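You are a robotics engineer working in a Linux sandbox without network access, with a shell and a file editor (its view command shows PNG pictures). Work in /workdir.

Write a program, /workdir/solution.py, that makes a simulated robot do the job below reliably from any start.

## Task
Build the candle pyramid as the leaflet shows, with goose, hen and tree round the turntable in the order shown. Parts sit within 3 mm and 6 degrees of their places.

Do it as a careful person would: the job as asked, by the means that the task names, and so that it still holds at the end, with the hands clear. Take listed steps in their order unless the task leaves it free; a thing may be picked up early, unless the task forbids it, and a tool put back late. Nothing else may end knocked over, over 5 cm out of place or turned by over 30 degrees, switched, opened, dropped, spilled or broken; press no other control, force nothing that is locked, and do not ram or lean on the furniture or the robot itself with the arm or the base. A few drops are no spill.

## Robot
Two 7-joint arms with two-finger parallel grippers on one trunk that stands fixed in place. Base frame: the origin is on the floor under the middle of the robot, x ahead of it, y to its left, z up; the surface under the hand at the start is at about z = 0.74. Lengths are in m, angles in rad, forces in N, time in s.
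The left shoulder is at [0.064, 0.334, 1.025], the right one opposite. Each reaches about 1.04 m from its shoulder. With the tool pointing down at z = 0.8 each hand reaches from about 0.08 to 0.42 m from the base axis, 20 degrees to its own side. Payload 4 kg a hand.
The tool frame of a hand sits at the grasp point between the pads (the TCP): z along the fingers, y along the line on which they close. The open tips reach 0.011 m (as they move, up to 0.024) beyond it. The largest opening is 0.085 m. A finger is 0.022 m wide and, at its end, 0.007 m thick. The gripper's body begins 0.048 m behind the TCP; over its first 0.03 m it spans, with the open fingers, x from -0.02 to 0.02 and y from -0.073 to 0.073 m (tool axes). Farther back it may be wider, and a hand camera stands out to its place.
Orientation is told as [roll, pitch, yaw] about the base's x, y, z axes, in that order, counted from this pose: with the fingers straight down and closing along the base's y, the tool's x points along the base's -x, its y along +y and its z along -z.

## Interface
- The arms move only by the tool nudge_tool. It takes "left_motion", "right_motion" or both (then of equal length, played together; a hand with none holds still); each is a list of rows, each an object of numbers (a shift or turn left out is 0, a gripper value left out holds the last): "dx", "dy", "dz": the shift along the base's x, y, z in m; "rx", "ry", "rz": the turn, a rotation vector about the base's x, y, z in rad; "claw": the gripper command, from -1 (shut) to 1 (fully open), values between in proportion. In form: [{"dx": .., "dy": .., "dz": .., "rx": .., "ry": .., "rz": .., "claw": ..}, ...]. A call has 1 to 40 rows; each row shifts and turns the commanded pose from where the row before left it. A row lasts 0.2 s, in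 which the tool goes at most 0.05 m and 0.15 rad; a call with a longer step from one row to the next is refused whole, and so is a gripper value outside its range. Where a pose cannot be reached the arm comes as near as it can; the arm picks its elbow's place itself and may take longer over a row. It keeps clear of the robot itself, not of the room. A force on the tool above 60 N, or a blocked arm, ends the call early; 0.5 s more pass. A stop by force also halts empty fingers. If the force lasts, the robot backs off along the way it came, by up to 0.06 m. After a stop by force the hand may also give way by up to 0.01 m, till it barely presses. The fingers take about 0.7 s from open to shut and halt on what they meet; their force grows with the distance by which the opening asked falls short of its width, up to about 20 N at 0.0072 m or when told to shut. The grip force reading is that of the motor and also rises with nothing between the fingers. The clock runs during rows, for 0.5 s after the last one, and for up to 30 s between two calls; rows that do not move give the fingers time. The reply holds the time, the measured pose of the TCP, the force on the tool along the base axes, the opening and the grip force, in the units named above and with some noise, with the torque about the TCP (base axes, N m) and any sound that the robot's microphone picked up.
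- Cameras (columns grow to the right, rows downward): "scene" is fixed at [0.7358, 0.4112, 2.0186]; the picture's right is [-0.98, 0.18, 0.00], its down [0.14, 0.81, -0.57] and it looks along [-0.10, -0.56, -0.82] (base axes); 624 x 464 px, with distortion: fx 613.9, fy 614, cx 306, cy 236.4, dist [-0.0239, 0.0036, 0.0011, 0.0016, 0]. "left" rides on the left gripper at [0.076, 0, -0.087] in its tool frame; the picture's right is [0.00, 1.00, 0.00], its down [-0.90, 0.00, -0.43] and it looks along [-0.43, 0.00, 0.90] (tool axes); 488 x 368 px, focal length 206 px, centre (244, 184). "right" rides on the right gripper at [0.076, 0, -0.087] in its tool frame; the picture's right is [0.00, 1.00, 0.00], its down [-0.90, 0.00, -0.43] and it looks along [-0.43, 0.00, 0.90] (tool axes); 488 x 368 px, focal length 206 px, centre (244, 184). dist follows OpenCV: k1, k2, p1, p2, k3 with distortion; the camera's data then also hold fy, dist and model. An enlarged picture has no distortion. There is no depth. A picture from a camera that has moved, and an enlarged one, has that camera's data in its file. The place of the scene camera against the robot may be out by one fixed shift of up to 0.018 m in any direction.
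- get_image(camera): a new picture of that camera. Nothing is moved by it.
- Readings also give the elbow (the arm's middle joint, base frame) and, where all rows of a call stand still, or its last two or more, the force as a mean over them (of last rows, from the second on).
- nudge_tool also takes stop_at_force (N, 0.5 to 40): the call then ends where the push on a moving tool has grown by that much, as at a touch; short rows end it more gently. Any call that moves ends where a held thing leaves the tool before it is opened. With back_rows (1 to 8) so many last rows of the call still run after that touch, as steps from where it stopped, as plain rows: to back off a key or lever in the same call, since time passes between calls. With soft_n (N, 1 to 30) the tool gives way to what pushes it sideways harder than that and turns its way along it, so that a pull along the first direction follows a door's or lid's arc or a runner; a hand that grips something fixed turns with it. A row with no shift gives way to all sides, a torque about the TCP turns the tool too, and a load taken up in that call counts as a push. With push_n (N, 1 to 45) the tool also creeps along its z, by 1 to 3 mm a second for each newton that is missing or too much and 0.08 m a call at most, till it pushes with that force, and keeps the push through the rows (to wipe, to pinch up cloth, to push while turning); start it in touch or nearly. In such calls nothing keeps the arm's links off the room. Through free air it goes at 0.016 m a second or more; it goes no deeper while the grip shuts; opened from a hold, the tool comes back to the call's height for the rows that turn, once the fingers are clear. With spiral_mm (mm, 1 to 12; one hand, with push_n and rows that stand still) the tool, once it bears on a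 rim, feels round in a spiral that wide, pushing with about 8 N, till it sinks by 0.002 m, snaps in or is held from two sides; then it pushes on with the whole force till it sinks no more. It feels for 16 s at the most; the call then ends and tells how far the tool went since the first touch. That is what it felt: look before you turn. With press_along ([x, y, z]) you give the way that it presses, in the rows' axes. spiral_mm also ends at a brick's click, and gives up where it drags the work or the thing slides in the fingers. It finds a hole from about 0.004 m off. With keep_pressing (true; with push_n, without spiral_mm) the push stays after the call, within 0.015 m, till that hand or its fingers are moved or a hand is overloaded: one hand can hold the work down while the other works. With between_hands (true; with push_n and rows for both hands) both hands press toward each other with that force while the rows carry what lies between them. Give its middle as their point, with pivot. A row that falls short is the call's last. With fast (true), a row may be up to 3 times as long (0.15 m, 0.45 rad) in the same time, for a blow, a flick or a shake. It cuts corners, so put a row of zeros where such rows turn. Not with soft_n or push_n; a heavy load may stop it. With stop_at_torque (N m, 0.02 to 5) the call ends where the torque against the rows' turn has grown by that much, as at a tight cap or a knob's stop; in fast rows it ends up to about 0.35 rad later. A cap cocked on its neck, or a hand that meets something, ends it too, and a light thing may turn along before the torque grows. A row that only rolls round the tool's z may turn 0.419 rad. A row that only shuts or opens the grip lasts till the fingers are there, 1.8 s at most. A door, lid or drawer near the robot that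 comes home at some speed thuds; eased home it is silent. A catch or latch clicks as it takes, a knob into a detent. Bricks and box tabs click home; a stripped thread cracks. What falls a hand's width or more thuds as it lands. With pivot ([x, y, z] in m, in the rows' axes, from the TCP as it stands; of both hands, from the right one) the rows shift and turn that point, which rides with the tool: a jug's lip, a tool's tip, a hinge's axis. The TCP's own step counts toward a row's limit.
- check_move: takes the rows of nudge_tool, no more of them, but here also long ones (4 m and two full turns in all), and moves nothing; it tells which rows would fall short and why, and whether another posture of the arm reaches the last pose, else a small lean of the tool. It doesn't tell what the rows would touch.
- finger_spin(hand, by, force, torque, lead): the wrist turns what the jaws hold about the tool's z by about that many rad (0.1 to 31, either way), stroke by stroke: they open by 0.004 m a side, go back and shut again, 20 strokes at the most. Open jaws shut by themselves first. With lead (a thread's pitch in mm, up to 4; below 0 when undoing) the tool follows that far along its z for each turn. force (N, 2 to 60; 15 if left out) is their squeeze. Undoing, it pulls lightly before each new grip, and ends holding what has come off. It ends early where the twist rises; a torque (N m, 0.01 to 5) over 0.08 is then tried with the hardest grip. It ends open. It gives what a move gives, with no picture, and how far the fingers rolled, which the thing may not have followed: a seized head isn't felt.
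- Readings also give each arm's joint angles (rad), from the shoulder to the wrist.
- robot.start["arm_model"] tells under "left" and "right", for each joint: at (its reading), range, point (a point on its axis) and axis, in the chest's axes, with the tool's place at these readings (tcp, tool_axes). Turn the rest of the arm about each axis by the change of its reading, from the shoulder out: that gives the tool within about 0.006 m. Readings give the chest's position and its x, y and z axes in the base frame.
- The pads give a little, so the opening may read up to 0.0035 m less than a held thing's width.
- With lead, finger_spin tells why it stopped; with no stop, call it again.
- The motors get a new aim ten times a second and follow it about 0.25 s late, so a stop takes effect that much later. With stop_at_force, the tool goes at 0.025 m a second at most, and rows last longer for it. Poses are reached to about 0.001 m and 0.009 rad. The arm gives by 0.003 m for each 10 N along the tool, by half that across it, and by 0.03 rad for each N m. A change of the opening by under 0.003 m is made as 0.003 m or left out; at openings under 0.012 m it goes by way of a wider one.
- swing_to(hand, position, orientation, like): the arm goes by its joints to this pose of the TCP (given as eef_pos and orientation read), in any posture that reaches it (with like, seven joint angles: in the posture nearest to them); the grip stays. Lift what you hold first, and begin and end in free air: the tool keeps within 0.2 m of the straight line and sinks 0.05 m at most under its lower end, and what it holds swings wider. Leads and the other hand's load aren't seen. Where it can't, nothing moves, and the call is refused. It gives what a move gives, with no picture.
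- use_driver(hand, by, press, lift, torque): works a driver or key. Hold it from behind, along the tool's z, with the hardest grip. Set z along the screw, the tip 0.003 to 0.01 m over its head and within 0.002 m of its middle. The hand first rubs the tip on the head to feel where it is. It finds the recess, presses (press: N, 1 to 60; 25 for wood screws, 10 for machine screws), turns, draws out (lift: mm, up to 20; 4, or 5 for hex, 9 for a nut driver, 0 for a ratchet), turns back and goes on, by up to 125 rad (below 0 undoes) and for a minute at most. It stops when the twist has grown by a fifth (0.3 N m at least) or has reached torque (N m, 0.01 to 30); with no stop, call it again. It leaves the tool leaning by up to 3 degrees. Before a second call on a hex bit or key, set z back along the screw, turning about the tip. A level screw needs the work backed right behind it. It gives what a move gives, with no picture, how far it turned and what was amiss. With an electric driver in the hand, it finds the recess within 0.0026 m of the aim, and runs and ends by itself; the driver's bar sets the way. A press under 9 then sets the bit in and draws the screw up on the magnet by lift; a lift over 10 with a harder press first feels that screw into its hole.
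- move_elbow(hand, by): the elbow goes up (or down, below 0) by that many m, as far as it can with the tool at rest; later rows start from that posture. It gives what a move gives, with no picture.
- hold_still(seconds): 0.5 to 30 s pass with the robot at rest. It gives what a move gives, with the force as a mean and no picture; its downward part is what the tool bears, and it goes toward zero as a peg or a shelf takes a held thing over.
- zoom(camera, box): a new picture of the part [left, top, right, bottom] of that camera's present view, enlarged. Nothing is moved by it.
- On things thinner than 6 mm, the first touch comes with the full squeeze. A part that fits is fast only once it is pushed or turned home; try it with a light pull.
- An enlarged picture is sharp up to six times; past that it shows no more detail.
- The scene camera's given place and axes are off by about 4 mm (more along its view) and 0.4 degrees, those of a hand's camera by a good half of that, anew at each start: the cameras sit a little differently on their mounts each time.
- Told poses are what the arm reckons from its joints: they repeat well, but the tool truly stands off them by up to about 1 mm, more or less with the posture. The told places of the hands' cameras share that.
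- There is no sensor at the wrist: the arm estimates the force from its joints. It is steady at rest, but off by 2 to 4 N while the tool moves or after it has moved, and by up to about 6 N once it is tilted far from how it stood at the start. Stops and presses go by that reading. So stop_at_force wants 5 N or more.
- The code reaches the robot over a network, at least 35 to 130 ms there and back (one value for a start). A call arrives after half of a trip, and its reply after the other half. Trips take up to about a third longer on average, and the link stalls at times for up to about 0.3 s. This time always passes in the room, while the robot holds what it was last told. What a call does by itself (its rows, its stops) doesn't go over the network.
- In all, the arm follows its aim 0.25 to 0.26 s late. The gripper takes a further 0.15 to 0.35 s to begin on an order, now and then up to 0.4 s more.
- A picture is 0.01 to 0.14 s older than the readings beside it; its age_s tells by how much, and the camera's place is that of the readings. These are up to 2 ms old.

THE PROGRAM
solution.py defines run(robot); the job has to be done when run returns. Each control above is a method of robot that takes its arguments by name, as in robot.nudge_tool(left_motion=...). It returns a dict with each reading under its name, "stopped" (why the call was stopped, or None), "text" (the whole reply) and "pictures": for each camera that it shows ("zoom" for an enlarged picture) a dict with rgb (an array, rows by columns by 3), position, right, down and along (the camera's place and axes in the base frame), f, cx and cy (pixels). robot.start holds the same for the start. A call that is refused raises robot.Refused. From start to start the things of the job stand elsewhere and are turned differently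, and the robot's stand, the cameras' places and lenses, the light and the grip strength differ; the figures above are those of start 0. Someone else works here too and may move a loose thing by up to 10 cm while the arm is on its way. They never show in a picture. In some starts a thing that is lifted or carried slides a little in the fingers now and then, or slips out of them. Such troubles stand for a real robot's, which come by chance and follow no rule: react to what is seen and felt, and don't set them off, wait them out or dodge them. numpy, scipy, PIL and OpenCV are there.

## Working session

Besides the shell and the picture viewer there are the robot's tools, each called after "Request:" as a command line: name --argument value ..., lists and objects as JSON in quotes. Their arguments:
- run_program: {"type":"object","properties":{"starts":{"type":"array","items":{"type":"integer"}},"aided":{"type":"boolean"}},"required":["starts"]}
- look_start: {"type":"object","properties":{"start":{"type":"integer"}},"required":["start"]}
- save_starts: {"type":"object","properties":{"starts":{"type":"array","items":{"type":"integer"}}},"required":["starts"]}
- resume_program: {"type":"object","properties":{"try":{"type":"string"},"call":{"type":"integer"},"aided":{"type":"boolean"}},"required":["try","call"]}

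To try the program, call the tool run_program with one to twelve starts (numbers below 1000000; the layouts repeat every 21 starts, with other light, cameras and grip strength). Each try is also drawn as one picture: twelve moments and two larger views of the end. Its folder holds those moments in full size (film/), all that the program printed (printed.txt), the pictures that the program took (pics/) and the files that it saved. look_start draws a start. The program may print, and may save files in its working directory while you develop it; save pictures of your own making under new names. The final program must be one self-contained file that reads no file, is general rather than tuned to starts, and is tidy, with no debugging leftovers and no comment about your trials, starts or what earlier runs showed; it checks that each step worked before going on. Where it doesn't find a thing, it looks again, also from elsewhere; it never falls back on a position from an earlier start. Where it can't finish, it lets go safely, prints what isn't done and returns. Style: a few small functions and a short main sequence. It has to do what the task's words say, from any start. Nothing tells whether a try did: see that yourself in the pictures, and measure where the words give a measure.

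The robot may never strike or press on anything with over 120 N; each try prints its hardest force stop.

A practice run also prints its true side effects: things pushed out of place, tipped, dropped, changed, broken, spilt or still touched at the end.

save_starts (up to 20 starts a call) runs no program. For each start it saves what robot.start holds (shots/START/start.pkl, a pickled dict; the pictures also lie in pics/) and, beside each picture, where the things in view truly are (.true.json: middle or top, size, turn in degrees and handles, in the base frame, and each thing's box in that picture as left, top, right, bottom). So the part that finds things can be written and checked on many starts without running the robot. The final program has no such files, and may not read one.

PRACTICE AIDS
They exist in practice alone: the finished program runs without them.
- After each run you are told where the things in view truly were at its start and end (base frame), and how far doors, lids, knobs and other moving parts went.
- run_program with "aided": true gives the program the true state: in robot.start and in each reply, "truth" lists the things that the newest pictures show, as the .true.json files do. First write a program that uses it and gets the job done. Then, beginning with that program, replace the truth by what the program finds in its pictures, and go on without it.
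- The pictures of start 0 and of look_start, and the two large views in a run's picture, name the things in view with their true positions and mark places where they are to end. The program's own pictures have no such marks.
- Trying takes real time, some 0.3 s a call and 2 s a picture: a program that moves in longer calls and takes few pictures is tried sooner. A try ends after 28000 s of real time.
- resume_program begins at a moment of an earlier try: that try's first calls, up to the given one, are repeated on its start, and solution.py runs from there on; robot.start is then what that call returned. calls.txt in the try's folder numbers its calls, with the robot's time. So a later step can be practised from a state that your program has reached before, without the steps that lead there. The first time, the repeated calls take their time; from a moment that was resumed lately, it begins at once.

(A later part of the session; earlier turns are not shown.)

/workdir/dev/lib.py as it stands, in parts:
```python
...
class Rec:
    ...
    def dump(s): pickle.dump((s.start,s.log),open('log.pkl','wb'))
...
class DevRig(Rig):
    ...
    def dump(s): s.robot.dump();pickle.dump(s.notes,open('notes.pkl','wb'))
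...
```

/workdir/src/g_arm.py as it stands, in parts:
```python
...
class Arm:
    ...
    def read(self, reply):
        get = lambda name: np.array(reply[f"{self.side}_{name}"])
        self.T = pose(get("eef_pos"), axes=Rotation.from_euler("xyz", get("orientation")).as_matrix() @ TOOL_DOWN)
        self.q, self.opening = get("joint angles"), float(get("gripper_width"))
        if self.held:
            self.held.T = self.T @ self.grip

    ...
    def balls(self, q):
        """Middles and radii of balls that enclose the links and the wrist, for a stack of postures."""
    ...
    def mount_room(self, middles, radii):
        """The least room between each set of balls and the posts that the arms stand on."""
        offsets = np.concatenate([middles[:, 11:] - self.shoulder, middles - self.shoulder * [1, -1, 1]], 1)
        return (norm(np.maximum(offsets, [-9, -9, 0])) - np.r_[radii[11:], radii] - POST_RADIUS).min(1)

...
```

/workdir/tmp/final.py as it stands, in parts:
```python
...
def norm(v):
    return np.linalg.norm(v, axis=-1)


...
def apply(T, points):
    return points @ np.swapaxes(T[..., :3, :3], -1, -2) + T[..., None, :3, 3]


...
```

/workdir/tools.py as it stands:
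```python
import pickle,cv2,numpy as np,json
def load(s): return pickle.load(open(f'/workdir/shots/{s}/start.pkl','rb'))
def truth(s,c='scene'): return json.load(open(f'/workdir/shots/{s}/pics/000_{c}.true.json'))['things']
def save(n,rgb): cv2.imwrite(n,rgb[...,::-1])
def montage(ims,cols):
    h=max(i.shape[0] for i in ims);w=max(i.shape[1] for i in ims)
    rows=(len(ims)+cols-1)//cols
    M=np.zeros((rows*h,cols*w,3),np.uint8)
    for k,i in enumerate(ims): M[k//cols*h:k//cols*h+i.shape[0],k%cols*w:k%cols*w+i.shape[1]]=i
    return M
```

```bash
cd /workdir; export OPENBLAS_NUM_THREADS=1; cat > dev/r1.py <<'E'
"""collect swings (ok / refused) and short rows from all logs"""
exec(open('/workdir/dev/logs.py').read())
out=[]
for d in sorted(glob.glob('/workdir/runs/*/log.pkl')):
    try: st,log=pickle.load(open(d,'rb'))
    except Exception as e: print(d,e);continue
    last=st;tag=d.split('/')[-2]
    for i,e in enumerate(log,1):
        n,k,r=e[:3]
        if n=='swing_to' and 'like' in k:
            h=k['hand'];o='left' if h=='right' else 'right'
            out.append(dict(tag=tag,call=i,kind='swing',hand=h,q0=np.array(last[h+'_joint angles']),goal=np.array(k['like']),other=np.array(last[o+'_joint angles']),refused=r.get('refused'),q1=r.get(h+'_joint angles'),stopped=r.get('stopped'),w=last[h+'_gripper_width'],dt=r.get('clock',0)-last.get('clock',0)))
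        elif n=='nudge_tool' and 'text' in r and 'out of reach' in r['text']:
            h=next(x for x in k if x.endswith('motion')).split('_')[0];o='left' if h=='right' else 'right'
            out.append(dict(tag=tag,call=i,kind='short',hand=h,q0=np.array(last[h+'_joint angles']),q1=np.array(r[h+'_joint angles']),other=np.array(last[o+'_joint angles']),text=[l for l in r['text'].split('\n') if 'out of reach' in l][0]))
        if 'left_joint angles' in r: last=r
    del log
pickle.dump(out,open('/workdir/tmp/swings.pkl','wb'))
from collections import Counter
print(Counter((o['kind'],o.get('refused')) for o in out))
for o in out:
    if o['kind']=='short': print(o['tag'],o['call'],o['hand'],o['q1'].round(2),o['other'].round(2),o['text'].split('(')[1][:90])
E
timeout 550 python3 dev/r1.py | cut -c1-240; python3 - <<'E'
import pickle
st=pickle.load(open('/workdir/shots/0/start.pkl','rb'));print(st.keys());print(st['arm_model']['left']['range'], st['arm_model'].keys(), st['arm_model']['left'].keys())
E
```

```text
Counter({('swing', None): 3097, ('swing', 'it found no way there; nothing moved'): 2123, ('short', None): 997})
015_start26 121 left [ 1.05  1.48 -1.07  1.1   2.42  1.06 -1.76] [-2.39  0.56 -1.58  1.66  0.56  1.5   0.76] row 8: the arm would meet the other arm; short by 0.01 m and 0.017 rad)
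015_start26 124 left [ 1.05  1.48 -1.07  1.1   2.42  1.06 -1.77] [-2.39  0.56 -1.58  1.66  0.56  1.5   0.76] row 1: the arm would meet the other arm; short by 0.026 m and 0.052 rad)
015_start26 125 left [ 1.07  1.53 -1.1   0.99  2.44  1.   -1.7 ] [-2.39  0.56 -1.58  1.66  0.56  1.5   0.76] row 6: the arm would meet the robot's body; short by 0.004 m and 0.0 rad)
015_start26 128 left [ 1.07  1.53 -1.1   1.    2.44  0.99 -1.7 ] [-2.39  0.56 -1.58  1.66  0.56  1.5   0.76] row 1: the arm would meet the other arm; short by 0.008 m and 0.0 rad)
015_start26 129 left [ 1.07  1.53 -1.1   1.    2.44  0.99 -1.7 ] [-2.39  0.56 -1.58  1.66  0.56  1.5   0.76] row 1: the arm would meet the other arm; short by 0.019 m and 0.0 rad)
015_start26 153 left [ 1.    1.57 -1.3   1.13 -0.6  -1.11  1.52] [-2.39  0.56 -1.58  1.66  0.57  1.5   1.28] row 2: the arm would meet the robot's body; short by 0.009 m and 0.035 rad)
015_start26 156 left [ 1.    1.57 -1.3   1.13 -0.59 -1.1   1.52] [-2.39  0.56 -1.58  1.66  0.57  1.5   1.28] row 1: the arm would meet the robot's body; short by 0.015 m and 0.035 rad)
015_start26 157 left [ 1.    1.57 -1.3   1.13 -0.59 -1.1   1.52] [-2.39  0.56 -1.58  1.66  0.57  1.5   1.28] row 1: the arm would meet the other arm; short by 0.004 m and 0.0 rad)
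015_start26 185 left [ 1.04  1.47 -1.06  1.12 -0.74 -1.08  1.35] [-2.39  0.57 -1.58  1.66  0.57  1.5   1.81] row 4: the arm would meet the robot's body; short by 0.017 m and 0.035 rad)
015_start26 188 left [ 1.04  1.47 -1.06  1.12 -0.74 -1.08  1.35] [-2.39  0.57 -1.58  1.66  0.57  1.5   1.81] row 1: the arm would meet the other arm; short by 0.017 m and 0.035 rad)
015_start26 189 left [ 1.03  1.54 -1.19  1.07 -0.67 -1.1   1.46] [-2.39  0.57 -1.58  1.66  0.57  1.5   1.81] row 3: the arm would meet the other arm; short by 0.004 m and 0.0 rad)
015_start26 192 left [ 1.03  1.54 -1.19  1.08 -0.66 -1.1   1.44] [-2.39  0.57 -1.58  1.66  0.57  1.5   1.81] row 1: the arm would meet the other arm; short by 0.008 m and 0.0 rad)
015_start26 193 left [ 1.03  1.54 -1.19  1.08 -0.66 -1.1   1.44] [-2.39  0.57 -1.58  1.66  0.57  1.5   1.81] row 1: the arm would meet the other arm; short by 0.019 m and 0.0 rad)
015_start26 840 left [ 1.13  0.3  -0.65  1.07  0.51  1.08  0.32] [-1.5   0.42  0.01  1.9  -0.78  0.94 -0.07] row 2: the arm would meet the robot's body; short by 0.009 m and 0.0 rad)
015_start26 844 left [ 1.13  0.3  -0.65  1.07  0.51  1.07  0.32] [-1.5   0.42  0.01  1.9  -0.78  0.95 -0.07] row 1: the arm would meet the robot's body; short by 0.017 m and 0.017 rad)
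015_start26 847 left [ 1.13  0.3  -0.65  1.07  0.51  1.07  0.32] [-1.5   0.42  0.01  1.9  -0.78  0.94 -0.07] row 1: the arm would meet the robot's body; short by 0.016 m and 0.017 rad)
015_start26 850 left [ 1.13  0.3  -0.65  1.07  0.51  1.07  0.32] [-1.5   0.42  0.01  1.9  -0.78  0.94 -0.07] row 1: the arm would meet the robot's body; short by 0.016 m and 0.017 rad)
015_start26 853 left [ 1.13  0.3  -0.65  1.07  0.51  1.07  0.32] [-1.5   0.42  0.01  1.9  -0.78  0.94 -0.07] row 1: the arm would meet the robot's body; short by 0.016 m and 0.017 rad)
015_start26 856 left [ 1.13  0.3  -0.65  1.07  0.51  1.07  0.32] [-1.5   0.42  0.01  1.9  -0.78  0.94 -0.07] row 1: the arm would meet the robot's body; short by 0.016 m and 0.017 rad)
015_start26 859 left [ 1.13  0.3  -0.65  1.07  0.51  1.07  0.32] [-1.5   0.42  0.01  1.9  -0.78  0.94 -0.07] row 1: the arm would meet the robot's body; short by 0.016 m and 0.017 rad)
015_start26 862 left [ 1.13  0.3  -0.65  1.07  0.51  1.07  0.32] [-1.5   0.42  0.01  1.9  -0.78  0.94 -0.07] row 1: the arm would meet the robot's body; short by 0.017 m and 0.017 rad)
015_start26 865 left [ 1.13  0.3  -0.65  1.07  0.51  1.07  0.32] [-1.5   0.42  0.01  1.9  -0.78  0.94 -0.07] row 1: the arm would meet the robot's body; short by 0.016 m and 0.017 rad)
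015_start26 868 left [ 1.13  0.3  -0.65  1.07  0.51  1.07  0.32] [-1.5   0.42  0.01  1.9  -0.78  0.94 -0.07] row 1: the arm would meet the robot's body; short by 0.016 m and 0.017 rad)
015_start26 871 left [ 1.13  0.3  -0.65  1.07  0.51  1.07  0.32] [-1.5   0.42  0.01  1.9  -0.78  0.94 -0.07] row 1: the arm would meet the robot's body; short by 0.017 m and 0.017 rad)
015_start26 874 left [ 1.13  0.3  -0.65  1.07  0.51  1.07  0.32] [-1.5   0.42  0.01  1.9  -0.78  0.94 -0.07] row 1: the arm would meet the robot's body; short by 0.016 m and 0.017 rad)
015_start26 877 left [ 1.13  0.3  -0.65  1.07  0.51  1.07  0.32] [-1.5   0.42  0.01  1.9  -0.78  0.94 -0.07] row 1: the arm would meet the robot's body; short by 0.016 m and 0.017 rad)
015_start26 880 left [ 1.13  0.3  -0.65  1.07  0.51  1.07  0.32] [-1.5   0.42  0.01  1.9  -0.78  0.94 -0.07] row 1: the arm would meet the robot's body; short by 0.016 m and 0.017 rad)
015_start26 883 left [ 1.13  0.3  -0.65  1.07  0.51  1.07  0.32] [-1.5   0.42  0.01  1.9  -0.78  0.94 -0.07] row 1: the arm would meet the robot's body; short by 0.016 m and 0.017 rad)
015_start26 886 left [ 1.13  0.3  -0.65  1.07  0.51  1.07  0.32] [-1.5   0.42  0.01  1.9  -0.78  0.94 -0.07] row 1: the arm would meet the robot's body; short by 0.016 m and 0.017 rad)
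015_start26 889 left [ 1.13  0.3  -0.65  1.07  0.51  1.07  0.32] [-1.5   0.42  0.01  1.9  -0.78  0.94 -0.07] row 1: the arm would meet the robot's body; short by 0.016 m and 0.017 rad)
015_start26 892 left [ 1.13  0.3  -0.65  1.07  0.51  1.07  0.32] [-1.5   0.42  0.01  1.9  -0.78  0.94 -0.07] row 1: the arm would meet the robot's body; short by 0.016 m and 0.017 rad)
015_start26 895 left [ 1.13  0.3  -0.65  1.07  0.51  1.07  0.32] [-1.5   0.42  0.01  1.9  -0.78  0.94 -0.07] row 1: the arm would meet the robot's body; short by 0.017 m and 0.017 rad)
015_start26 898 left [ 1.13  0.3  -0.65  1.07  0.51  1.07  0.32] [-1.5   0.42  0.01  1.9  -0.78  0.94 -0.07] row 1: the arm would meet the robot's body; short by 0.016 m and 0.017 rad)
015_start26 901 left [ 1.13  0.3  -0.65  1.07  0.51  1.07  0.32] [-1.5   0.42  0.01  1.9  -0.78  0.94 -0.07] row 1: the arm would meet the robot's body; short by 0.016 m and 0.017 rad)
015_start26 904 left [ 1.13  0.3  -0.65  1.07  0.51  1.07  0.32] [-1.5   0.42  0.01  1.9  -0.78  0.94 -0.07] row 1: the arm would meet the robot's body; short by 0.016 m and 0.017 rad)
015_start26 907 left [ 1.13  0.3  -0.65  1.07  0.51  1.07  0.32] [-1.5   0.42  0.01  1.9  -0.78  0.94 -0.07] row 1: the arm would meet the robot's body; short by 0.016 m and 0.017 rad)
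015_start26 910 left [ 1.13  0.3  -0.65  1.07  0.51  1.07  0.32] [-1.5   0.42  0.01  1.9  -0.78  0.94 -0.07] row 1: the arm would meet the robot's body; short by 0.016 m and 0.017 rad)
015_start26 913 left [ 1.13  0.3  -0.65  1.07  0.51  1.07  0.32] [-1.5   0.42  0.01  1.9  -0.78  0.94 -0.07] row 1: the arm would meet the robot's body; short by 0.016 m and 0.017 rad)
015_start26 916 left [ 1.13  0.3  -0.65  1.07  0.51  1.07  0.32] [-1.5   0.42  0.01  1.9  -0.78  0.94 -0.07] row 1: the arm would meet the robot's body; short by 0.016 m and 0.017 rad)
015_start26 919 left [ 1.13  0.3  -0.65  1.07  0.51  1.07  0.32] [-1.5   0.42  0.01  1.9  -0.78  0.94 -0.07] row 1: the arm would meet the robot's body; short by 0.016 m and 0.017 rad)
015_start26 922 left [ 1.13  0.3  -0.65  1.07  0.51  1.07  0.32] [-1.5   0.42  0.01  1.9  -0.78  0.94 -0.07] row 1: the arm would meet the robot's body; short by 0.016 m and 0.017 rad)
015_start26 925 left [ 1.13  0.3  -0.65  1.07  0.51  1.07  0.32] [-1.5   0.42  0.01  1.9  -0.78  0.94 -0.07] row 1: the arm would meet the robot's body; short by 0.016 m and 0.017 rad)
015_start26 928 left [ 1.13  0.3  -0.65  1.07  0.51  1.07  0.32] [-1.5   0.42  0.01  1.9  -0.78  0.94 -0.07] row 1: the arm would meet the robot's body; short by 0.016 m and 0.017 rad)
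015_start26 931 left [ 1.13  0.3  -0.65  1.07  0.51  1.07  0.32] [-1.5   0.42  0.01  1.9  -0.78  0.94 -0.07] row 1: the arm would meet the robot's body; short by 0.017 m and 0.017 rad)
015_start26 934 left [ 1.13  0.3  -0.65  1.07  0.51  1.07  0.32] [-1.5   0.42  0.01  1.9  -0.78  0.94 -0.07] row 1: the arm would meet the robot's body; short by 0.016 m and 0.017 rad)
015_start26 937 left [ 1.13  0.3  -0.65  1.07  0.51  1.07  0.32] [-1.5   0.42  0.01  1.9  -0.78  0.94 -0.07] row 1: the arm would meet the robot's body; short by 0.016 m and 0.017 rad)
015_start26 940 left [ 1.13  0.3  -0.65  1.07  0.51  1.07  0.32] [-1.5   0.42  0.01  1.9  -0.78  0.94 -0.07] row 1: the arm would meet the robot's body; short by 0.016 m and 0.017 rad)
015_start26 943 left [ 1.13  0.3  -0.65  1.07  0.51  1.07  0.32] [-1.5   0.42  0.01  1.9  -0.78  0.94 -0.07] row 1: the arm would meet the robot's body; short by 0.016 m and 0.017 rad)
015_start26 946 left [ 1.13  0.3  -0.65  1.07  0.51  1.07  0.32] [-1.5   0.42  0.01  1.9  -0.78  0.94 -0.07] row 1: the arm would meet the robot's body; short by 0.016 m and 0.017 rad)
015_start26 949 left [ 1.13  0.3  -0.65  1.07  0.51  1.07  0.32] [-1.5   0.42  0.01  1.9  -0.78  0.94 -0.07] row 1: the arm would meet the robot's body; short by 0.016 m and 0.017 rad)
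015_start26 952 left [ 1.13  0.3  -0.65  1.07  0.51  1.07  0.32] [-1.5   0.42  0.01  1.9  -0.78  0.94 -0.07] row 1: the arm would meet the robot's body; short by 0.016 m and 0.017 rad)
015_start26 955 left [ 1.13  0.3  -0.65  1.07  0.51  1.07  0.32] [-1.5   0.42  0.01  1.9  -0.78  0.94 -0.07] row 1: the arm would meet the robot's body; short by 0.016 m and 0.017 rad)
015_start26 958 left [ 1.13  0.3  -0.65  1.07  0.51  1.07  0.32] [-1.5   0.42  0.01  1.9  -0.78  0.94 -0.07] row 1: the arm would meet the robot's body; short by 0.016 m and 0.017 rad)
015_start26 961 left [ 1.13  0.3  -0.65  1.07  0.51  1.07  0.32] [-1.5   0.42  0.01  1.9  -0.78  0.94 -0.07] row 1: the arm would meet the robot's body; short by 0.016 m and 0.017 rad)
015_start26 964 left [ 1.13  0.3  -0.65  1.07  0.51  1.07  0.32] [-1.5   0.42  0.01  1.9  -0.78  0.94 -0.07] row 1: the arm would meet the robot's body; short by 0.016 m and 0.017 rad)
015_start26 967 left [ 1.13  0.3  -0.65  1.07  0.51  1.07  0.32] [-1.5   0.42  0.01  1.9  -0.78  0.94 -0.07] row 1: the arm would meet the robot's body; short by 0.016 m and 0.017 rad)
015_start26 970 left [ 1.13  0.3  -0.65  1.07  0.51  1.07  0.32] [-1.5   0.42  0.01  1.9  -0.78  0.94 -0.07] row 1: the arm would meet the robot's body; short by 0.016 m and 0.017 rad)
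015_start26 973 left [ 1.13  0.3  -0.65  1.07  0.51  1.07  0.32] [-1.5   0.42  0.01  1.9  -0.78  0.94 -0.07] row 1: the arm would meet the robot's body; short by 0.016 m and 0.017 rad)
015_start26 976 left [ 1.13  0.3  -0.65  1.07  0.51  1.07  0.32] [-1.5   0.42  0.01  1.9  -0.78  0.94 -0.07] row 1: the arm would meet the robot's body; short by 0.016 m and 0.017 rad)
015_start26 979 left [ 1.13  0.3  -0.65  1.07  0.51  1.07  0.32] [-1.5   0.42  0.01  1.9  -0.78  0.94 -0.07] row 1: the arm would meet the robot's body; short by 0.017 m and 0.017 rad)
015_start26 982 left [ 1.13  0.3  -0.65  1.07  0.51  1.07  0.32] [-1.5   0.42  0.01  1.9  -0.78  0.94 -0.07] row 1: the arm would meet the robot's body; short by 0.016 m and 0.017 rad)
015_start26 985 left [ 1.13  0.3  -0.65  1.07  0.51  1.07  0.32] [-1.5   0.42  0.01  1.9  -0.78  0.94 -0.07] row 1: the arm would meet the robot's body; short by 0.016 m and 0.017 rad)
015_start26 988 left [ 1.13  0.3  -0.65  1.07  0.51  1.07  0.32] [-1.5   0.42  0.01  1.9  -0.78  0.94 -0.07] row 1: the arm would meet the robot's body; short by 0.016 m and 0.017 rad)
015_start26 991 left [ 1.13  0.3  -0.65  1.07  0.51  1.07  0.32] [-1.5   0.42  0.01  1.9  -0.78  0.94 -0.07] row 1: the arm would meet the robot's body; short by 0.016 m and 0.017 rad)
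015_start26 994 left [ 1.13  0.3  -0.65  1.07  0.51  1.07  0.32] [-1.5   0.42  0.01  1.9  -0.78  0.94 -0.07] row 1: the arm would meet the robot's body; short by 0.017 m and 0.017 rad)
015_start26 997 left [ 1.13  0.3  -0.65  1.07  0.51  1.07  0.32] [-1.5   0.42  0.01  1.9  -0.78  0.94 -0.07] row 1: the arm would meet the robot's body; short by 0.016 m and 0.017 rad)
015_start26 1000 left [ 1.13  0.3  -0.65  1.07  0.51  1.07  0.32] [-1.5   0.42  0.01  1.9  -0.78  0.94 -0.07] row 1: the arm would meet the robot's body; short by 0.016 m and 0.017 rad)
015_start26 1003 left [ 1.13  0.3  -0.65  1.07  0.51  1.07  0.32] [-1.5   0.42  0.01  1.9  -0.78  0.94 -0.07] row 1: the arm would meet the robot's body; short by 0.016 m and 0.017 rad)
015_start26 1006 left [ 1.13  0.3  -0.65  1.07  0.51  1.07  0.32] [-1.5   0.42  0.01  1.9  -0.78  0.94 -0.07] row 1: the arm would meet the robot's body; short by 0.016 m and 0.017 rad)
015_start26 1009 left [ 1.13  0.3  -0.65  1.07  0.51  1.07  0.32] [-1.5   0.42  0.01  1.9  -0.78  0.94 -0.07] row 1: the arm would meet the robot's body; short by 0.016 m and 0.017 rad)
015_start26 1012 left [ 1.13  0.3  -0.65  1.07  0.51  1.07  0.32] [-1.5   0.42  0.01  1.9  -0.78  0.94 -0.07] row 1: the arm would meet the robot's body; short by 0.016 m and 0.017 rad)
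015_start26 1015 left [ 1.13  0.3  -0.65  1.07  0.51  1.07  0.32] [-1.5   0.42  0.01  1.9  -0.78  0.94 -0.07] row 1: the arm would meet the robot's body; short by 0.016 m and 0.017 rad)
015_start26 1018 left [ 1.13  0.3  -0.65  1.07  0.51  1.07  0.32] [-1.5   0.42  0.01  1.9  -0.78  0.94 -0.07] row 1: the arm would meet the robot's body; short by 0.017 m and 0.017 rad)
015_start26 1021 left [ 1.13  0.3  -0.65  1.07  0.51  1.07  0.32] [-1.5   0.42  0.01  1.9  -0.78  0.94 -0.07] row 1: the arm would meet the robot's body; short by 0.016 m and 0.017 rad)
015_start26 1024 left [ 1.13  0.3  -0.65  1.07  0.51  1.07  0.32] [-1.5   0.42  0.01  1.9  -0.78  0.94 -0.07] row 1: the arm would meet the robot's body; short by 0.016 m and 0.017 rad)
015_start26 1027 left [ 1.13  0.3  -0.65  1.07  0.51  1.07  0.32] [-1.5   0.42  0.01  1.9  -0.78  0.94 -0.07] row 1: the arm would meet the robot's body; short by 0.017 m and 0.017 rad)
015_start26 1030 left [ 1.13  0.3  -0.65  1.07  0.51  1.07  0.32] [-1.5   0.42  0.01  1.9  -0.78  0.94 -0.07] row 1: the arm would meet the robot's body; short by 0.016 m and 0.017 rad)
015_start26 1033 left [ 1.13  0.3  -0.65  1.07  0.51  1.07  0.32] [-1.5   0.42  0.01  1.9  -0.78  0.94 -0.07] row 1: the arm would meet the robot's body; short by 0.016 m and 0.017 rad)
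015_start26 1036 left [ 1.13  0.3  -0.65  1.07  0.51  1.07  0.32] [-1.5   0.42  0.01  1.9  -0.78  0.94 -0.07] row 1: the arm would meet the robot's body; short by 0.017 m and 0.017 rad)
015_start26 1039 left [ 1.13  0.3  -0.65  1.07  0.51  1.07  0.32] [-1.5   0.42  0.01  1.9  -0.78  0.94 -0.07] row 1: the arm would meet the robot's body; short by 0.016 m and 0.017 rad)
015_start26 1042 left [ 1.13  0.3  -0.65  1.07  0.51  1.07  0.32] [-1.5   0.42  0.01  1.9  -0.78  0.94 -0.07] row 1: the arm would meet the robot's body; short by 0.016 m and 0.017 rad)
< truncated lines 83-922 >
...  0.3  -0.65  1.07  0.51  1.07  0.32] [-1.5   0.42  0.01  1.9  -0.78  0.95 -0.07] row 1: the arm would meet the robot's body; short by 0.016 m and 0.017 rad)
015_start26 3565 left [ 1.13  0.3  -0.65  1.07  0.51  1.07  0.32] [-1.5   0.42  0.01  1.9  -0.78  0.95 -0.07] row 1: the arm would meet the robot's body; short by 0.016 m and 0.017 rad)
015_start26 3568 left [ 1.13  0.3  -0.65  1.07  0.51  1.07  0.32] [-1.5   0.42  0.01  1.9  -0.78  0.95 -0.07] row 1: the arm would meet the robot's body; short by 0.016 m and 0.017 rad)
015_start26 3571 left [ 1.13  0.3  -0.65  1.07  0.51  1.07  0.32] [-1.5   0.42  0.01  1.9  -0.78  0.95 -0.07] row 1: the arm would meet the robot's body; short by 0.016 m and 0.017 rad)
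015_start26 3574 left [ 1.13  0.3  -0.65  1.07  0.51  1.07  0.32] [-1.5   0.42  0.01  1.9  -0.78  0.95 -0.07] row 1: the arm would meet the robot's body; short by 0.016 m and 0.017 rad)
015_start26 3577 left [ 1.13  0.3  -0.65  1.07  0.51  1.07  0.32] [-1.5   0.42  0.01  1.9  -0.78  0.95 -0.07] row 1: the arm would meet the robot's body; short by 0.016 m and 0.017 rad)
015_start26 3580 left [ 1.13  0.3  -0.65  1.07  0.51  1.07  0.32] [-1.5   0.42  0.01  1.9  -0.78  0.95 -0.07] row 1: the arm would meet the robot's body; short by 0.016 m and 0.017 rad)
015_start26 3583 left [ 1.13  0.3  -0.65  1.07  0.51  1.07  0.32] [-1.5   0.42  0.01  1.9  -0.78  0.95 -0.07] row 1: the arm would meet the robot's body; short by 0.016 m and 0.017 rad)
015_start26 3586 left [ 1.13  0.3  -0.65  1.07  0.51  1.07  0.32] [-1.5   0.42  0.01  1.9  -0.78  0.95 -0.07] row 1: the arm would meet the robot's body; short by 0.016 m and 0.017 rad)
015_start26 3589 left [ 1.13  0.3  -0.65  1.07  0.51  1.07  0.32] [-1.5   0.42  0.01  1.9  -0.78  0.95 -0.07] row 1: the arm would meet the robot's body; short by 0.016 m and 0.017 rad)
015_start26 3592 left [ 1.13  0.3  -0.65  1.07  0.51  1.07  0.32] [-1.5   0.42  0.01  1.9  -0.78  0.95 -0.07] row 1: the arm would meet the robot's body; short by 0.016 m and 0.017 rad)
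015_start26 3595 left [ 1.13  0.3  -0.65  1.07  0.51  1.07  0.32] [-1.5   0.42  0.01  1.9  -0.78  0.95 -0.07] row 1: the arm would meet the robot's body; short by 0.016 m and 0.017 rad)
015_start26 3598 left [ 1.13  0.3  -0.65  1.07  0.51  1.07  0.32] [-1.5   0.42  0.01  1.9  -0.78  0.95 -0.07] row 1: the arm would meet the robot's body; short by 0.016 m and 0.017 rad)
015_start26 3601 left [ 1.13  0.3  -0.65  1.07  0.51  1.07  0.32] [-1.5   0.42  0.01  1.9  -0.78  0.95 -0.07] row 1: the arm would meet the robot's body; short by 0.016 m and 0.017 rad)
015_start26 3604 left [ 1.13  0.3  -0.65  1.07  0.51  1.07  0.32] [-1.5   0.42  0.01  1.9  -0.78  0.95 -0.07] row 1: the arm would meet the robot's body; short by 0.016 m and 0.017 rad)
015_start26 3607 left [ 1.13  0.3  -0.65  1.07  0.51  1.07  0.32] [-1.5   0.42  0.01  1.9  -0.78  0.95 -0.07] row 1: the arm would meet the robot's body; short by 0.016 m and 0.017 rad)
015_start26 3610 left [ 1.13  0.3  -0.65  1.07  0.51  1.07  0.32] [-1.5   0.42  0.01  1.9  -0.78  0.95 -0.07] row 1: the arm would meet the robot's body; short by 0.016 m and 0.017 rad)
015_start26 3613 left [ 1.13  0.3  -0.65  1.07  0.51  1.07  0.32] [-1.5   0.42  0.01  1.9  -0.78  0.95 -0.07] row 1: the arm would meet the robot's body; short by 0.016 m and 0.017 rad)
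015_start26 3616 left [ 1.13  0.3  -0.65  1.07  0.51  1.07  0.32] [-1.5   0.42  0.01  1.9  -0.78  0.95 -0.07] row 1: the arm would meet the robot's body; short by 0.016 m and 0.017 rad)
015_start26 3619 left [ 1.13  0.3  -0.65  1.07  0.51  1.07  0.32] [-1.5   0.42  0.01  1.9  -0.78  0.95 -0.07] row 1: the arm would meet the robot's body; short by 0.016 m and 0.017 rad)
015_start26 3622 left [ 1.13  0.3  -0.65  1.07  0.51  1.07  0.32] [-1.5   0.42  0.01  1.9  -0.78  0.95 -0.07] row 1: the arm would meet the robot's body; short by 0.016 m and 0.017 rad)
015_start26 3625 left [ 1.13  0.3  -0.65  1.07  0.51  1.07  0.32] [-1.5   0.42  0.01  1.9  -0.78  0.95 -0.07] row 1: the arm would meet the robot's body; short by 0.016 m and 0.017 rad)
015_start26 3628 left [ 1.13  0.3  -0.65  1.07  0.51  1.07  0.32] [-1.5   0.42  0.01  1.9  -0.78  0.95 -0.07] row 1: the arm would meet the robot's body; short by 0.016 m and 0.017 rad)
015_start26 3631 left [ 1.13  0.3  -0.65  1.07  0.51  1.07  0.32] [-1.5   0.42  0.01  1.9  -0.78  0.95 -0.07] row 1: the arm would meet the robot's body; short by 0.016 m and 0.017 rad)
015_start26 3634 left [ 1.13  0.3  -0.65  1.07  0.51  1.07  0.32] [-1.5   0.42  0.01  1.9  -0.78  0.95 -0.07] row 1: the arm would meet the robot's body; short by 0.016 m and 0.017 rad)
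015_start26 3637 left [ 1.13  0.3  -0.65  1.07  0.51  1.07  0.32] [-1.5   0.42  0.01  1.9  -0.78  0.95 -0.07] row 1: the arm would meet the robot's body; short by 0.016 m and 0.017 rad)
015_start26 3640 left [ 1.13  0.3  -0.65  1.07  0.51  1.07  0.32] [-1.5   0.42  0.01  1.9  -0.78  0.95 -0.07] row 1: the arm would meet the robot's body; short by 0.016 m and 0.017 rad)
015_start26 3643 left [ 1.13  0.3  -0.65  1.07  0.51  1.07  0.32] [-1.5   0.42  0.01  1.9  -0.78  0.95 -0.07] row 1: the arm would meet the robot's body; short by 0.016 m and 0.017 rad)
015_start26 3646 left [ 1.13  0.3  -0.65  1.07  0.51  1.07  0.32] [-1.5   0.42  0.01  1.9  -0.78  0.95 -0.07] row 1: the arm would meet the robot's body; short by 0.016 m and 0.017 rad)
015_start26 3649 left [ 1.13  0.3  -0.65  1.07  0.51  1.07  0.32] [-1.5   0.42  0.01  1.9  -0.78  0.95 -0.07] row 1: the arm would meet the robot's body; short by 0.016 m and 0.017 rad)
015_start26 3652 left [ 1.13  0.3  -0.65  1.07  0.51  1.07  0.32] [-1.5   0.42  0.01  1.9  -0.78  0.95 -0.07] row 1: the arm would meet the robot's body; short by 0.016 m and 0.017 rad)
015_start26 3655 left [ 1.13  0.3  -0.65  1.07  0.51  1.07  0.32] [-1.5   0.42  0.01  1.9  -0.78  0.95 -0.07] row 1: the arm would meet the robot's body; short by 0.016 m and 0.017 rad)
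015_start26 3658 left [ 1.13  0.3  -0.65  1.07  0.51  1.07  0.32] [-1.5   0.42  0.01  1.9  -0.78  0.95 -0.07] row 1: the arm would meet the robot's body; short by 0.016 m and 0.017 rad)
015_start26 3661 left [ 1.13  0.3  -0.65  1.07  0.51  1.07  0.32] [-1.5   0.42  0.01  1.9  -0.78  0.95 -0.07] row 1: the arm would meet the robot's body; short by 0.016 m and 0.017 rad)
015_start26 3664 left [ 1.13  0.3  -0.65  1.07  0.51  1.07  0.32] [-1.5   0.42  0.01  1.9  -0.78  0.95 -0.07] row 1: the arm would meet the robot's body; short by 0.016 m and 0.017 rad)
015_start26 3667 left [ 1.13  0.3  -0.65  1.07  0.51  1.07  0.32] [-1.5   0.42  0.01  1.9  -0.78  0.95 -0.07] row 1: the arm would meet the robot's body; short by 0.016 m and 0.017 rad)
015_start26 3670 left [ 1.13  0.3  -0.65  1.07  0.51  1.07  0.32] [-1.5   0.42  0.01  1.9  -0.78  0.95 -0.07] row 1: the arm would meet the robot's body; short by 0.016 m and 0.017 rad)
015_start26 3673 left [ 1.13  0.3  -0.65  1.07  0.51  1.07  0.32] [-1.5   0.42  0.01  1.9  -0.78  0.95 -0.07] row 1: the arm would meet the robot's body; short by 0.016 m and 0.017 rad)
015_start26 3676 left [ 1.13  0.3  -0.65  1.07  0.51  1.07  0.32] [-1.5   0.42  0.01  1.9  -0.78  0.95 -0.07] row 1: the arm would meet the robot's body; short by 0.016 m and 0.017 rad)
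015_start26 3679 left [ 1.13  0.3  -0.65  1.07  0.51  1.07  0.32] [-1.5   0.42  0.01  1.9  -0.78  0.95 -0.07] row 1: the arm would meet the robot's body; short by 0.016 m and 0.017 rad)
015_start26 3682 left [ 1.13  0.3  -0.65  1.07  0.51  1.07  0.32] [-1.5   0.42  0.01  1.9  -0.78  0.95 -0.07] row 1: the arm would meet the robot's body; short by 0.016 m and 0.017 rad)
015_start26 3685 left [ 1.13  0.3  -0.65  1.07  0.51  1.07  0.32] [-1.5   0.42  0.01  1.9  -0.78  0.95 -0.07] row 1: the arm would meet the robot's body; short by 0.016 m and 0.017 rad)
015_start26 3688 left [ 1.13  0.3  -0.65  1.07  0.51  1.07  0.32] [-1.5   0.42  0.01  1.9  -0.78  0.95 -0.07] row 1: the arm would meet the robot's body; short by 0.016 m and 0.017 rad)
015_start26 3691 left [ 1.13  0.3  -0.65  1.07  0.51  1.07  0.32] [-1.5   0.42  0.01  1.9  -0.78  0.95 -0.07] row 1: the arm would meet the robot's body; short by 0.016 m and 0.017 rad)
015_start26 3694 left [ 1.13  0.3  -0.65  1.07  0.51  1.07  0.32] [-1.5   0.42  0.01  1.9  -0.78  0.95 -0.07] row 1: the arm would meet the robot's body; short by 0.016 m and 0.017 rad)
015_start26 3697 left [ 1.13  0.3  -0.65  1.07  0.51  1.07  0.32] [-1.5   0.42  0.01  1.9  -0.78  0.95 -0.07] row 1: the arm would meet the robot's body; short by 0.016 m and 0.017 rad)
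015_start26 3700 left [ 1.13  0.3  -0.65  1.07  0.51  1.07  0.32] [-1.5   0.42  0.01  1.9  -0.78  0.95 -0.07] row 1: the arm would meet the robot's body; short by 0.016 m and 0.017 rad)
015_start26 3703 left [ 1.13  0.3  -0.65  1.07  0.51  1.07  0.32] [-1.5   0.42  0.01  1.9  -0.78  0.95 -0.07] row 1: the arm would meet the robot's body; short by 0.016 m and 0.017 rad)
015_start26 3706 left [ 1.13  0.3  -0.65  1.07  0.51  1.07  0.32] [-1.5   0.42  0.01  1.9  -0.78  0.95 -0.07] row 1: the arm would meet the robot's body; short by 0.016 m and 0.017 rad)
015_start26 3709 left [ 1.13  0.3  -0.65  1.07  0.51  1.07  0.32] [-1.5   0.42  0.01  1.9  -0.78  0.95 -0.07] row 1: the arm would meet the robot's body; short by 0.016 m and 0.017 rad)
015_start26 3712 left [ 1.13  0.3  -0.65  1.07  0.51  1.07  0.32] [-1.5   0.42  0.01  1.9  -0.78  0.95 -0.07] row 1: the arm would meet the robot's body; short by 0.016 m and 0.017 rad)
015_start26 3715 left [ 1.13  0.3  -0.65  1.07  0.51  1.07  0.32] [-1.5   0.42  0.01  1.9  -0.78  0.95 -0.07] row 1: the arm would meet the robot's body; short by 0.016 m and 0.017 rad)
015_start26 3718 left [ 1.13  0.3  -0.65  1.07  0.51  1.07  0.32] [-1.5   0.42  0.01  1.9  -0.78  0.95 -0.07] row 1: the arm would meet the robot's body; short by 0.016 m and 0.017 rad)
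015_start26 3721 left [ 1.13  0.3  -0.65  1.07  0.51  1.07  0.32] [-1.5   0.42  0.01  1.9  -0.78  0.95 -0.07] row 1: the arm would meet the robot's body; short by 0.016 m and 0.017 rad)
015_start26 3724 left [ 1.13  0.3  -0.65  1.07  0.51  1.07  0.32] [-1.5   0.42  0.01  1.9  -0.78  0.95 -0.07] row 1: the arm would meet the robot's body; short by 0.016 m and 0.017 rad)
015_start26 3727 left [ 1.13  0.3  -0.65  1.07  0.51  1.07  0.32] [-1.5   0.42  0.01  1.9  -0.78  0.95 -0.07] row 1: the arm would meet the robot's body; short by 0.016 m and 0.017 rad)
015_start26 3730 left [ 1.13  0.3  -0.65  1.07  0.51  1.07  0.32] [-1.5   0.42  0.01  1.9  -0.78  0.95 -0.07] row 1: the arm would meet the robot's body; short by 0.016 m and 0.017 rad)
015_start26 3733 left [ 1.13  0.3  -0.65  1.07  0.51  1.07  0.32] [-1.5   0.42  0.01  1.9  -0.78  0.95 -0.07] row 1: the arm would meet the robot's body; short by 0.016 m and 0.017 rad)
015_start26 3736 left [ 1.13  0.3  -0.65  1.07  0.51  1.07  0.32] [-1.5   0.42  0.01  1.9  -0.78  0.95 -0.07] row 1: the arm would meet the robot's body; short by 0.016 m and 0.017 rad)
015_start26 3739 left [ 1.13  0.3  -0.65  1.07  0.51  1.07  0.32] [-1.5   0.42  0.01  1.9  -0.78  0.95 -0.07] row 1: the arm would meet the robot's body; short by 0.016 m and 0.017 rad)
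015_start26 3742 left [ 1.13  0.3  -0.65  1.07  0.51  1.07  0.32] [-1.5   0.42  0.01  1.9  -0.78  0.95 -0.07] row 1: the arm would meet the robot's body; short by 0.016 m and 0.017 rad)
015_start26 3745 left [ 1.13  0.3  -0.65  1.07  0.51  1.07  0.32] [-1.5   0.42  0.01  1.9  -0.78  0.95 -0.07] row 1: the arm would meet the robot's body; short by 0.016 m and 0.017 rad)
015_start26 3748 left [ 1.13  0.3  -0.65  1.07  0.51  1.07  0.32] [-1.5   0.42  0.01  1.9  -0.78  0.95 -0.07] row 1: the arm would meet the robot's body; short by 0.016 m and 0.017 rad)
015_start26 3751 left [ 1.13  0.3  -0.65  1.07  0.51  1.07  0.32] [-1.5   0.42  0.01  1.9  -0.78  0.95 -0.07] row 1: the arm would meet the robot's body; short by 0.016 m and 0.017 rad)
015_start26 3754 left [ 1.13  0.3  -0.65  1.07  0.51  1.07  0.32] [-1.5   0.42  0.01  1.9  -0.78  0.95 -0.07] row 1: the arm would meet the robot's body; short by 0.016 m and 0.017 rad)
015_start26 3757 left [ 1.13  0.3  -0.65  1.07  0.51  1.07  0.32] [-1.5   0.42  0.01  1.9  -0.78  0.95 -0.07] row 1: the arm would meet the robot's body; short by 0.016 m and 0.017 rad)
015_start26 3760 left [ 1.13  0.3  -0.65  1.07  0.51  1.07  0.32] [-1.5   0.42  0.01  1.9  -0.78  0.95 -0.07] row 1: the arm would meet the robot's body; short by 0.016 m and 0.017 rad)
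015_start26 3763 left [ 1.13  0.3  -0.65  1.07  0.51  1.07  0.32] [-1.5   0.42  0.01  1.9  -0.78  0.95 -0.07] row 1: the arm would meet the robot's body; short by 0.016 m and 0.017 rad)
015_start26 3766 left [ 1.13  0.3  -0.65  1.07  0.51  1.07  0.32] [-1.5   0.42  0.01  1.9  -0.78  0.95 -0.07] row 1: the arm would meet the robot's body; short by 0.016 m and 0.017 rad)
015_start26 3769 left [ 1.13  0.3  -0.65  1.07  0.51  1.07  0.32] [-1.5   0.42  0.01  1.9  -0.78  0.95 -0.07] row 1: the arm would meet the robot's body; short by 0.016 m and 0.017 rad)
017_start32 83 left [ 1.03  0.4  -0.97  0.9   0.75  1.34 -0.11] [-1.03  0.31  1.1   1.81 -0.76  1.6  -1.36] row 4: the arm would meet the robot's body; short by 0.012 m and 0.017 rad)
017_start35 562 right [ 1.34  0.59 -1.03  0.79  1.59  1.85  0.33] [-0.45  0.98  0.03  1.1  -0.19  1.56 -0.28] row 3: the arm would meet the robot's body; short by 0.015 m and 0.035 rad)
017_start35 582 right [ 1.55  0.81 -1.04  0.74  1.77  1.89 -0.09] [-1.18  0.59  0.64  1.49 -0.36  1.18 -0.21] row 6: the arm would meet the robot's body; short by 0.007 m and 0.017 rad)
017_start35 601 right [ 1.56  0.82 -1.06  0.73  1.79  1.91 -0.09] [-1.66  0.91  0.47  1.01 -0.9   1.61  0.03] row 6: the arm would meet the robot's body; short by 0.008 m and 0.017 rad)
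017_start35 620 right [ 1.55  0.81 -1.04  0.74  1.78  1.9  -0.09] [-1.66  0.91  0.47  1.01 -0.9   1.61  0.03] row 6: the arm would meet the robot's body; short by 0.009 m and 0.017 rad)
017_start35 639 right [ 1.44  0.69 -1.14  0.87  1.8   1.94 -0.29] [-1.66  0.91  0.47  1.01 -0.9   1.61  0.03] row 5: the arm would meet the robot's body; short by 0.017 m and 0.035 rad)
017_start37 884 right [ 1.13  0.45 -1.15  0.57  1.09  0.87 -0.38] [-1.83  0.2   0.06  1.79 -0.59  1.4   0.49] row 2: the arm would meet the robot's body; short by 0.02 m and 0.035 rad)
dict_keys(['stopped', 'text', 'clock', 'left_eef_pos', 'left_orientation', 'left_force', 'left_moment', 'left_gripper_width', 'left_finger_force', 'left_joint angles', 'left_elbow', 'right_eef_pos', 'right_orientation', 'right_force', 'right_moment', 'right_gripper_width', 'right_finger_force', 'right_joint angles', 'right_elbow', 'chest position', 'chest axes', 'pictures', 'arm_model'])
[[-3.05433, 3.05433], [-2.19911, 2.19911], [-3.05433, 3.05433], [0.03491, 2.53073], [-3.05433, 3.05433], [-2.04204, 2.04204], [-3.05433, 3.05433]] dict_keys(['left', 'right']) dict_keys(['at', 'range', 'point', 'axis', 'slides', 'tcp', 'tool_axes'])
```

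View /workdir/runs/017_start35/film.png

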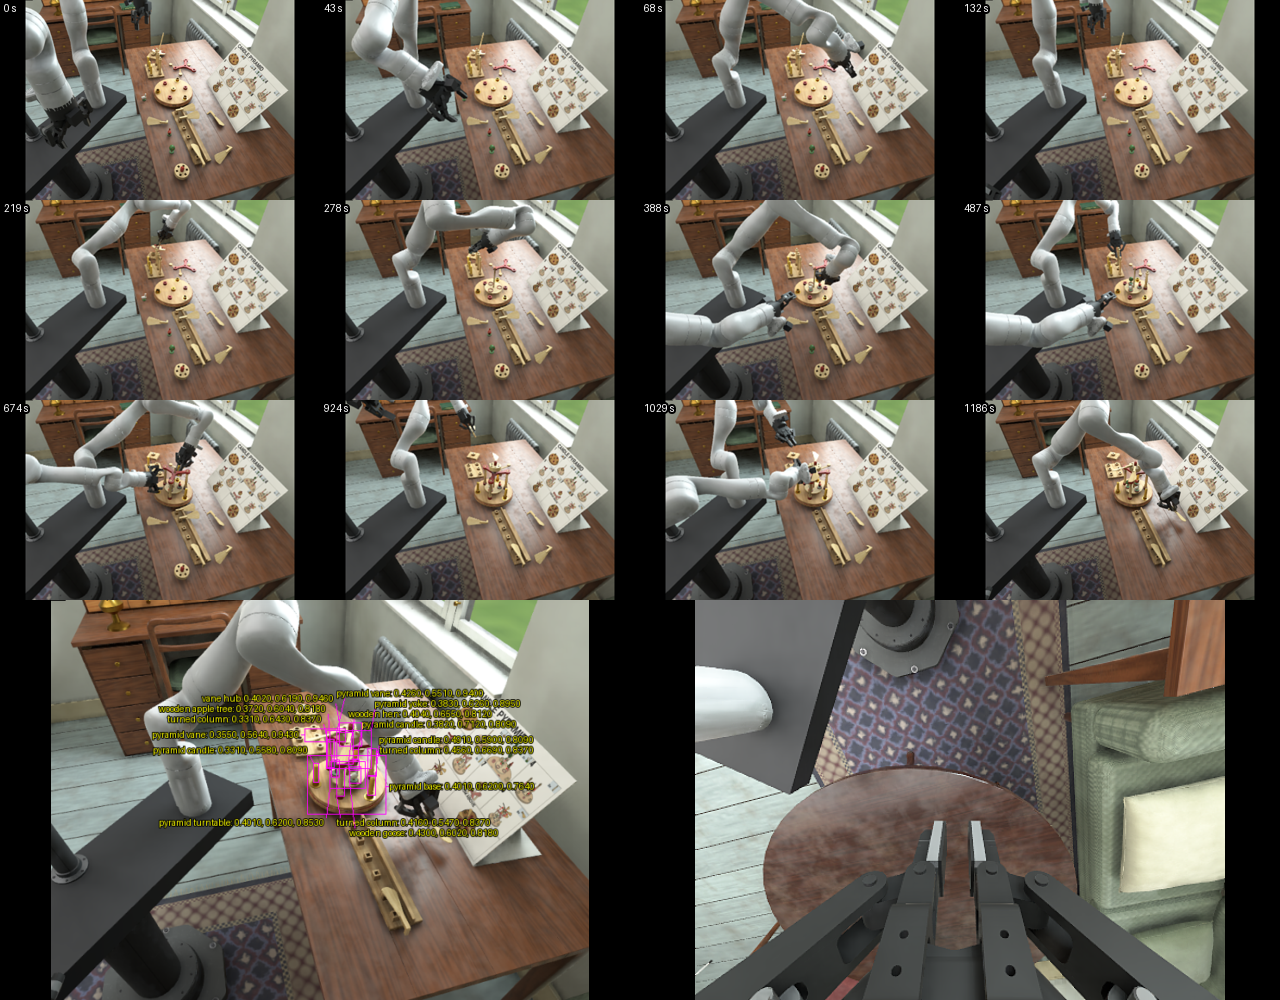

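```bash
cd /workdir; export OPENBLAS_NUM_THREADS=1; cat > dev/r2.py <<'E'
exec(open('/workdir/dev/lib.py').read())
S=pickle.load(open('/workdir/tmp/swings.pkl','rb'));st=load(0);A={s:Arm(st,s) for s in('left','right')}
seen=set();short=[]
for o in S:
    if o['kind']=='short':
        key=(o['tag'],tuple(o['q1'].round(1)))
        if key not in seen: seen.add(key);short.append(o)
if __name__=='__main__':
  for o in short:
    a=A[o['hand']];m,r,T=a.balls(o['q1'][None]);m=m[0];pts=np.vstack([m,apply(T[0],np.array([[0,0,0],[0,0,-.06]]))]);r=np.r_[r,.03,.05]
    d=norm(pts[:,:2])-r;k=d.argmin();b=A['left' if o['hand']=='right' else 'right'];mo,ro,_=b.balls(o['other'][None])
    print(o['tag'][:11],o['call'],o['hand'][0],'other' if 'other arm' in o['text'] else 'body ','nearest to axis: ball',k,pts[k].round(2),'room',d[k].round(3),'| to other arm',(norm(pts[:,None]-mo[0])-r[:,None]-ro).min().round(3),'mount',a.mount_room(m[None],r[:-2]).round(3),'tcp',T[0,:3,3].round(2))
  im=np.full((700,1400,3),255,np.uint8)
  for o in S:
    if o['kind']=='swing' and not o['refused']:
        m,r,T=A[o['hand']].balls(np.array(o['q1'])[None])
        for p in m[0]:
            cv2.circle(im,(int(350-p[1]*600),int(450-p[0]*600)),1,(0,160,0),-1)
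            if abs(p[1])<.2: cv2.circle(im,(int(900+p[0]*600),int(650-(p[2]-.7)*600)),1,(0,160,0),-1)
  for o in short:
    if 'body' in o['text']:
        m,r,T=A[o['hand']].balls(o['q1'][None])
        for p in np.vstack([m[0],T[0,:3,3]]):
            cv2.circle(im,(int(350-p[1]*600),int(450-p[0]*600)),3,(0,0,255),-1)
            if abs(p[1])<.4: cv2.circle(im,(int(900+p[0]*600),int(650-(p[2]-.7)*600)),3,(0,0,255),-1)
  cv2.drawMarker(im,(350,450),(0,0,0));cv2.drawMarker(im,(900,int(650-.325*600)),(0,0,0))
  cv2.imwrite('/workdir/tmp/v.png',cv2.resize(im,None,fx=.75,fy=.75,interpolation=cv2.INTER_AREA))
E
python3 dev/r2.py | cut -c1-200
```

```text
015_start26 121 l other nearest to axis: ball 4 [0.19 0.12 1.05] room 0.159 | to other arm 0.075 mount [-0.025] tcp [ 0.31 -0.49  0.8 ]
015_start26 125 l body  nearest to axis: ball 4 [0.19 0.11 1.04] room 0.153 | to other arm 0.084 mount [-0.027] tcp [ 0.31 -0.51  0.79]
015_start26 153 l body  nearest to axis: ball 4 [0.2  0.12 1.03] room 0.172 | to other arm 0.072 mount [-0.025] tcp [ 0.29 -0.5   0.8 ]
015_start26 185 l body  nearest to axis: ball 4 [0.19 0.12 1.05] room 0.161 | to other arm 0.075 mount [-0.023] tcp [ 0.31 -0.48  0.8 ]
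015_start26 189 l other nearest to axis: ball 4 [0.2  0.12 1.04] room 0.163 | to other arm 0.076 mount [-0.025] tcp [ 0.31 -0.49  0.79]
015_start26 192 l other nearest to axis: ball 4 [0.2  0.12 1.04] room 0.165 | to other arm 0.078 mount [-0.024] tcp [ 0.31 -0.49  0.8 ]
015_start26 840 l body  nearest to axis: ball 14 [ 0.08 -0.03  1.5 ] room 0.024 | to other arm 0.064 mount [0.271] tcp [ 0.13 -0.29  1.3 ]
017_start32 83 l body  nearest to axis: ball 14 [ 0.08 -0.04  1.52] room 0.036 | to other arm 0.044 mount [0.292] tcp [ 0.14 -0.28  1.31]
017_start35 562 r body  nearest to axis: ball 12 [0.04 0.04 1.45] room -0.002 | to other arm 0.149 mount [0.269] tcp [0.22 0.25 1.33]
017_start35 582 r body  nearest to axis: ball 10 [0.02 0.04 1.35] room -0.014 | to other arm 0.044 mount [0.183] tcp [0.13 0.32 1.25]
017_start35 601 r body  nearest to axis: ball 10 [0.02 0.04 1.34] room -0.013 | to other arm 0.106 mount [0.183] tcp [0.13 0.32 1.24]
017_start35 639 r body  nearest to axis: ball 11 [0.02 0.03 1.39] room -0.022 | to other arm 0.185 mount [0.244] tcp [0.16 0.27 1.3 ]
017_start37 884 r body  nearest to axis: ball 14 [0.09 0.02 1.59] room 0.03 | to other arm 0.097 mount [0.42] tcp [0.11 0.36 1.6 ]
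```

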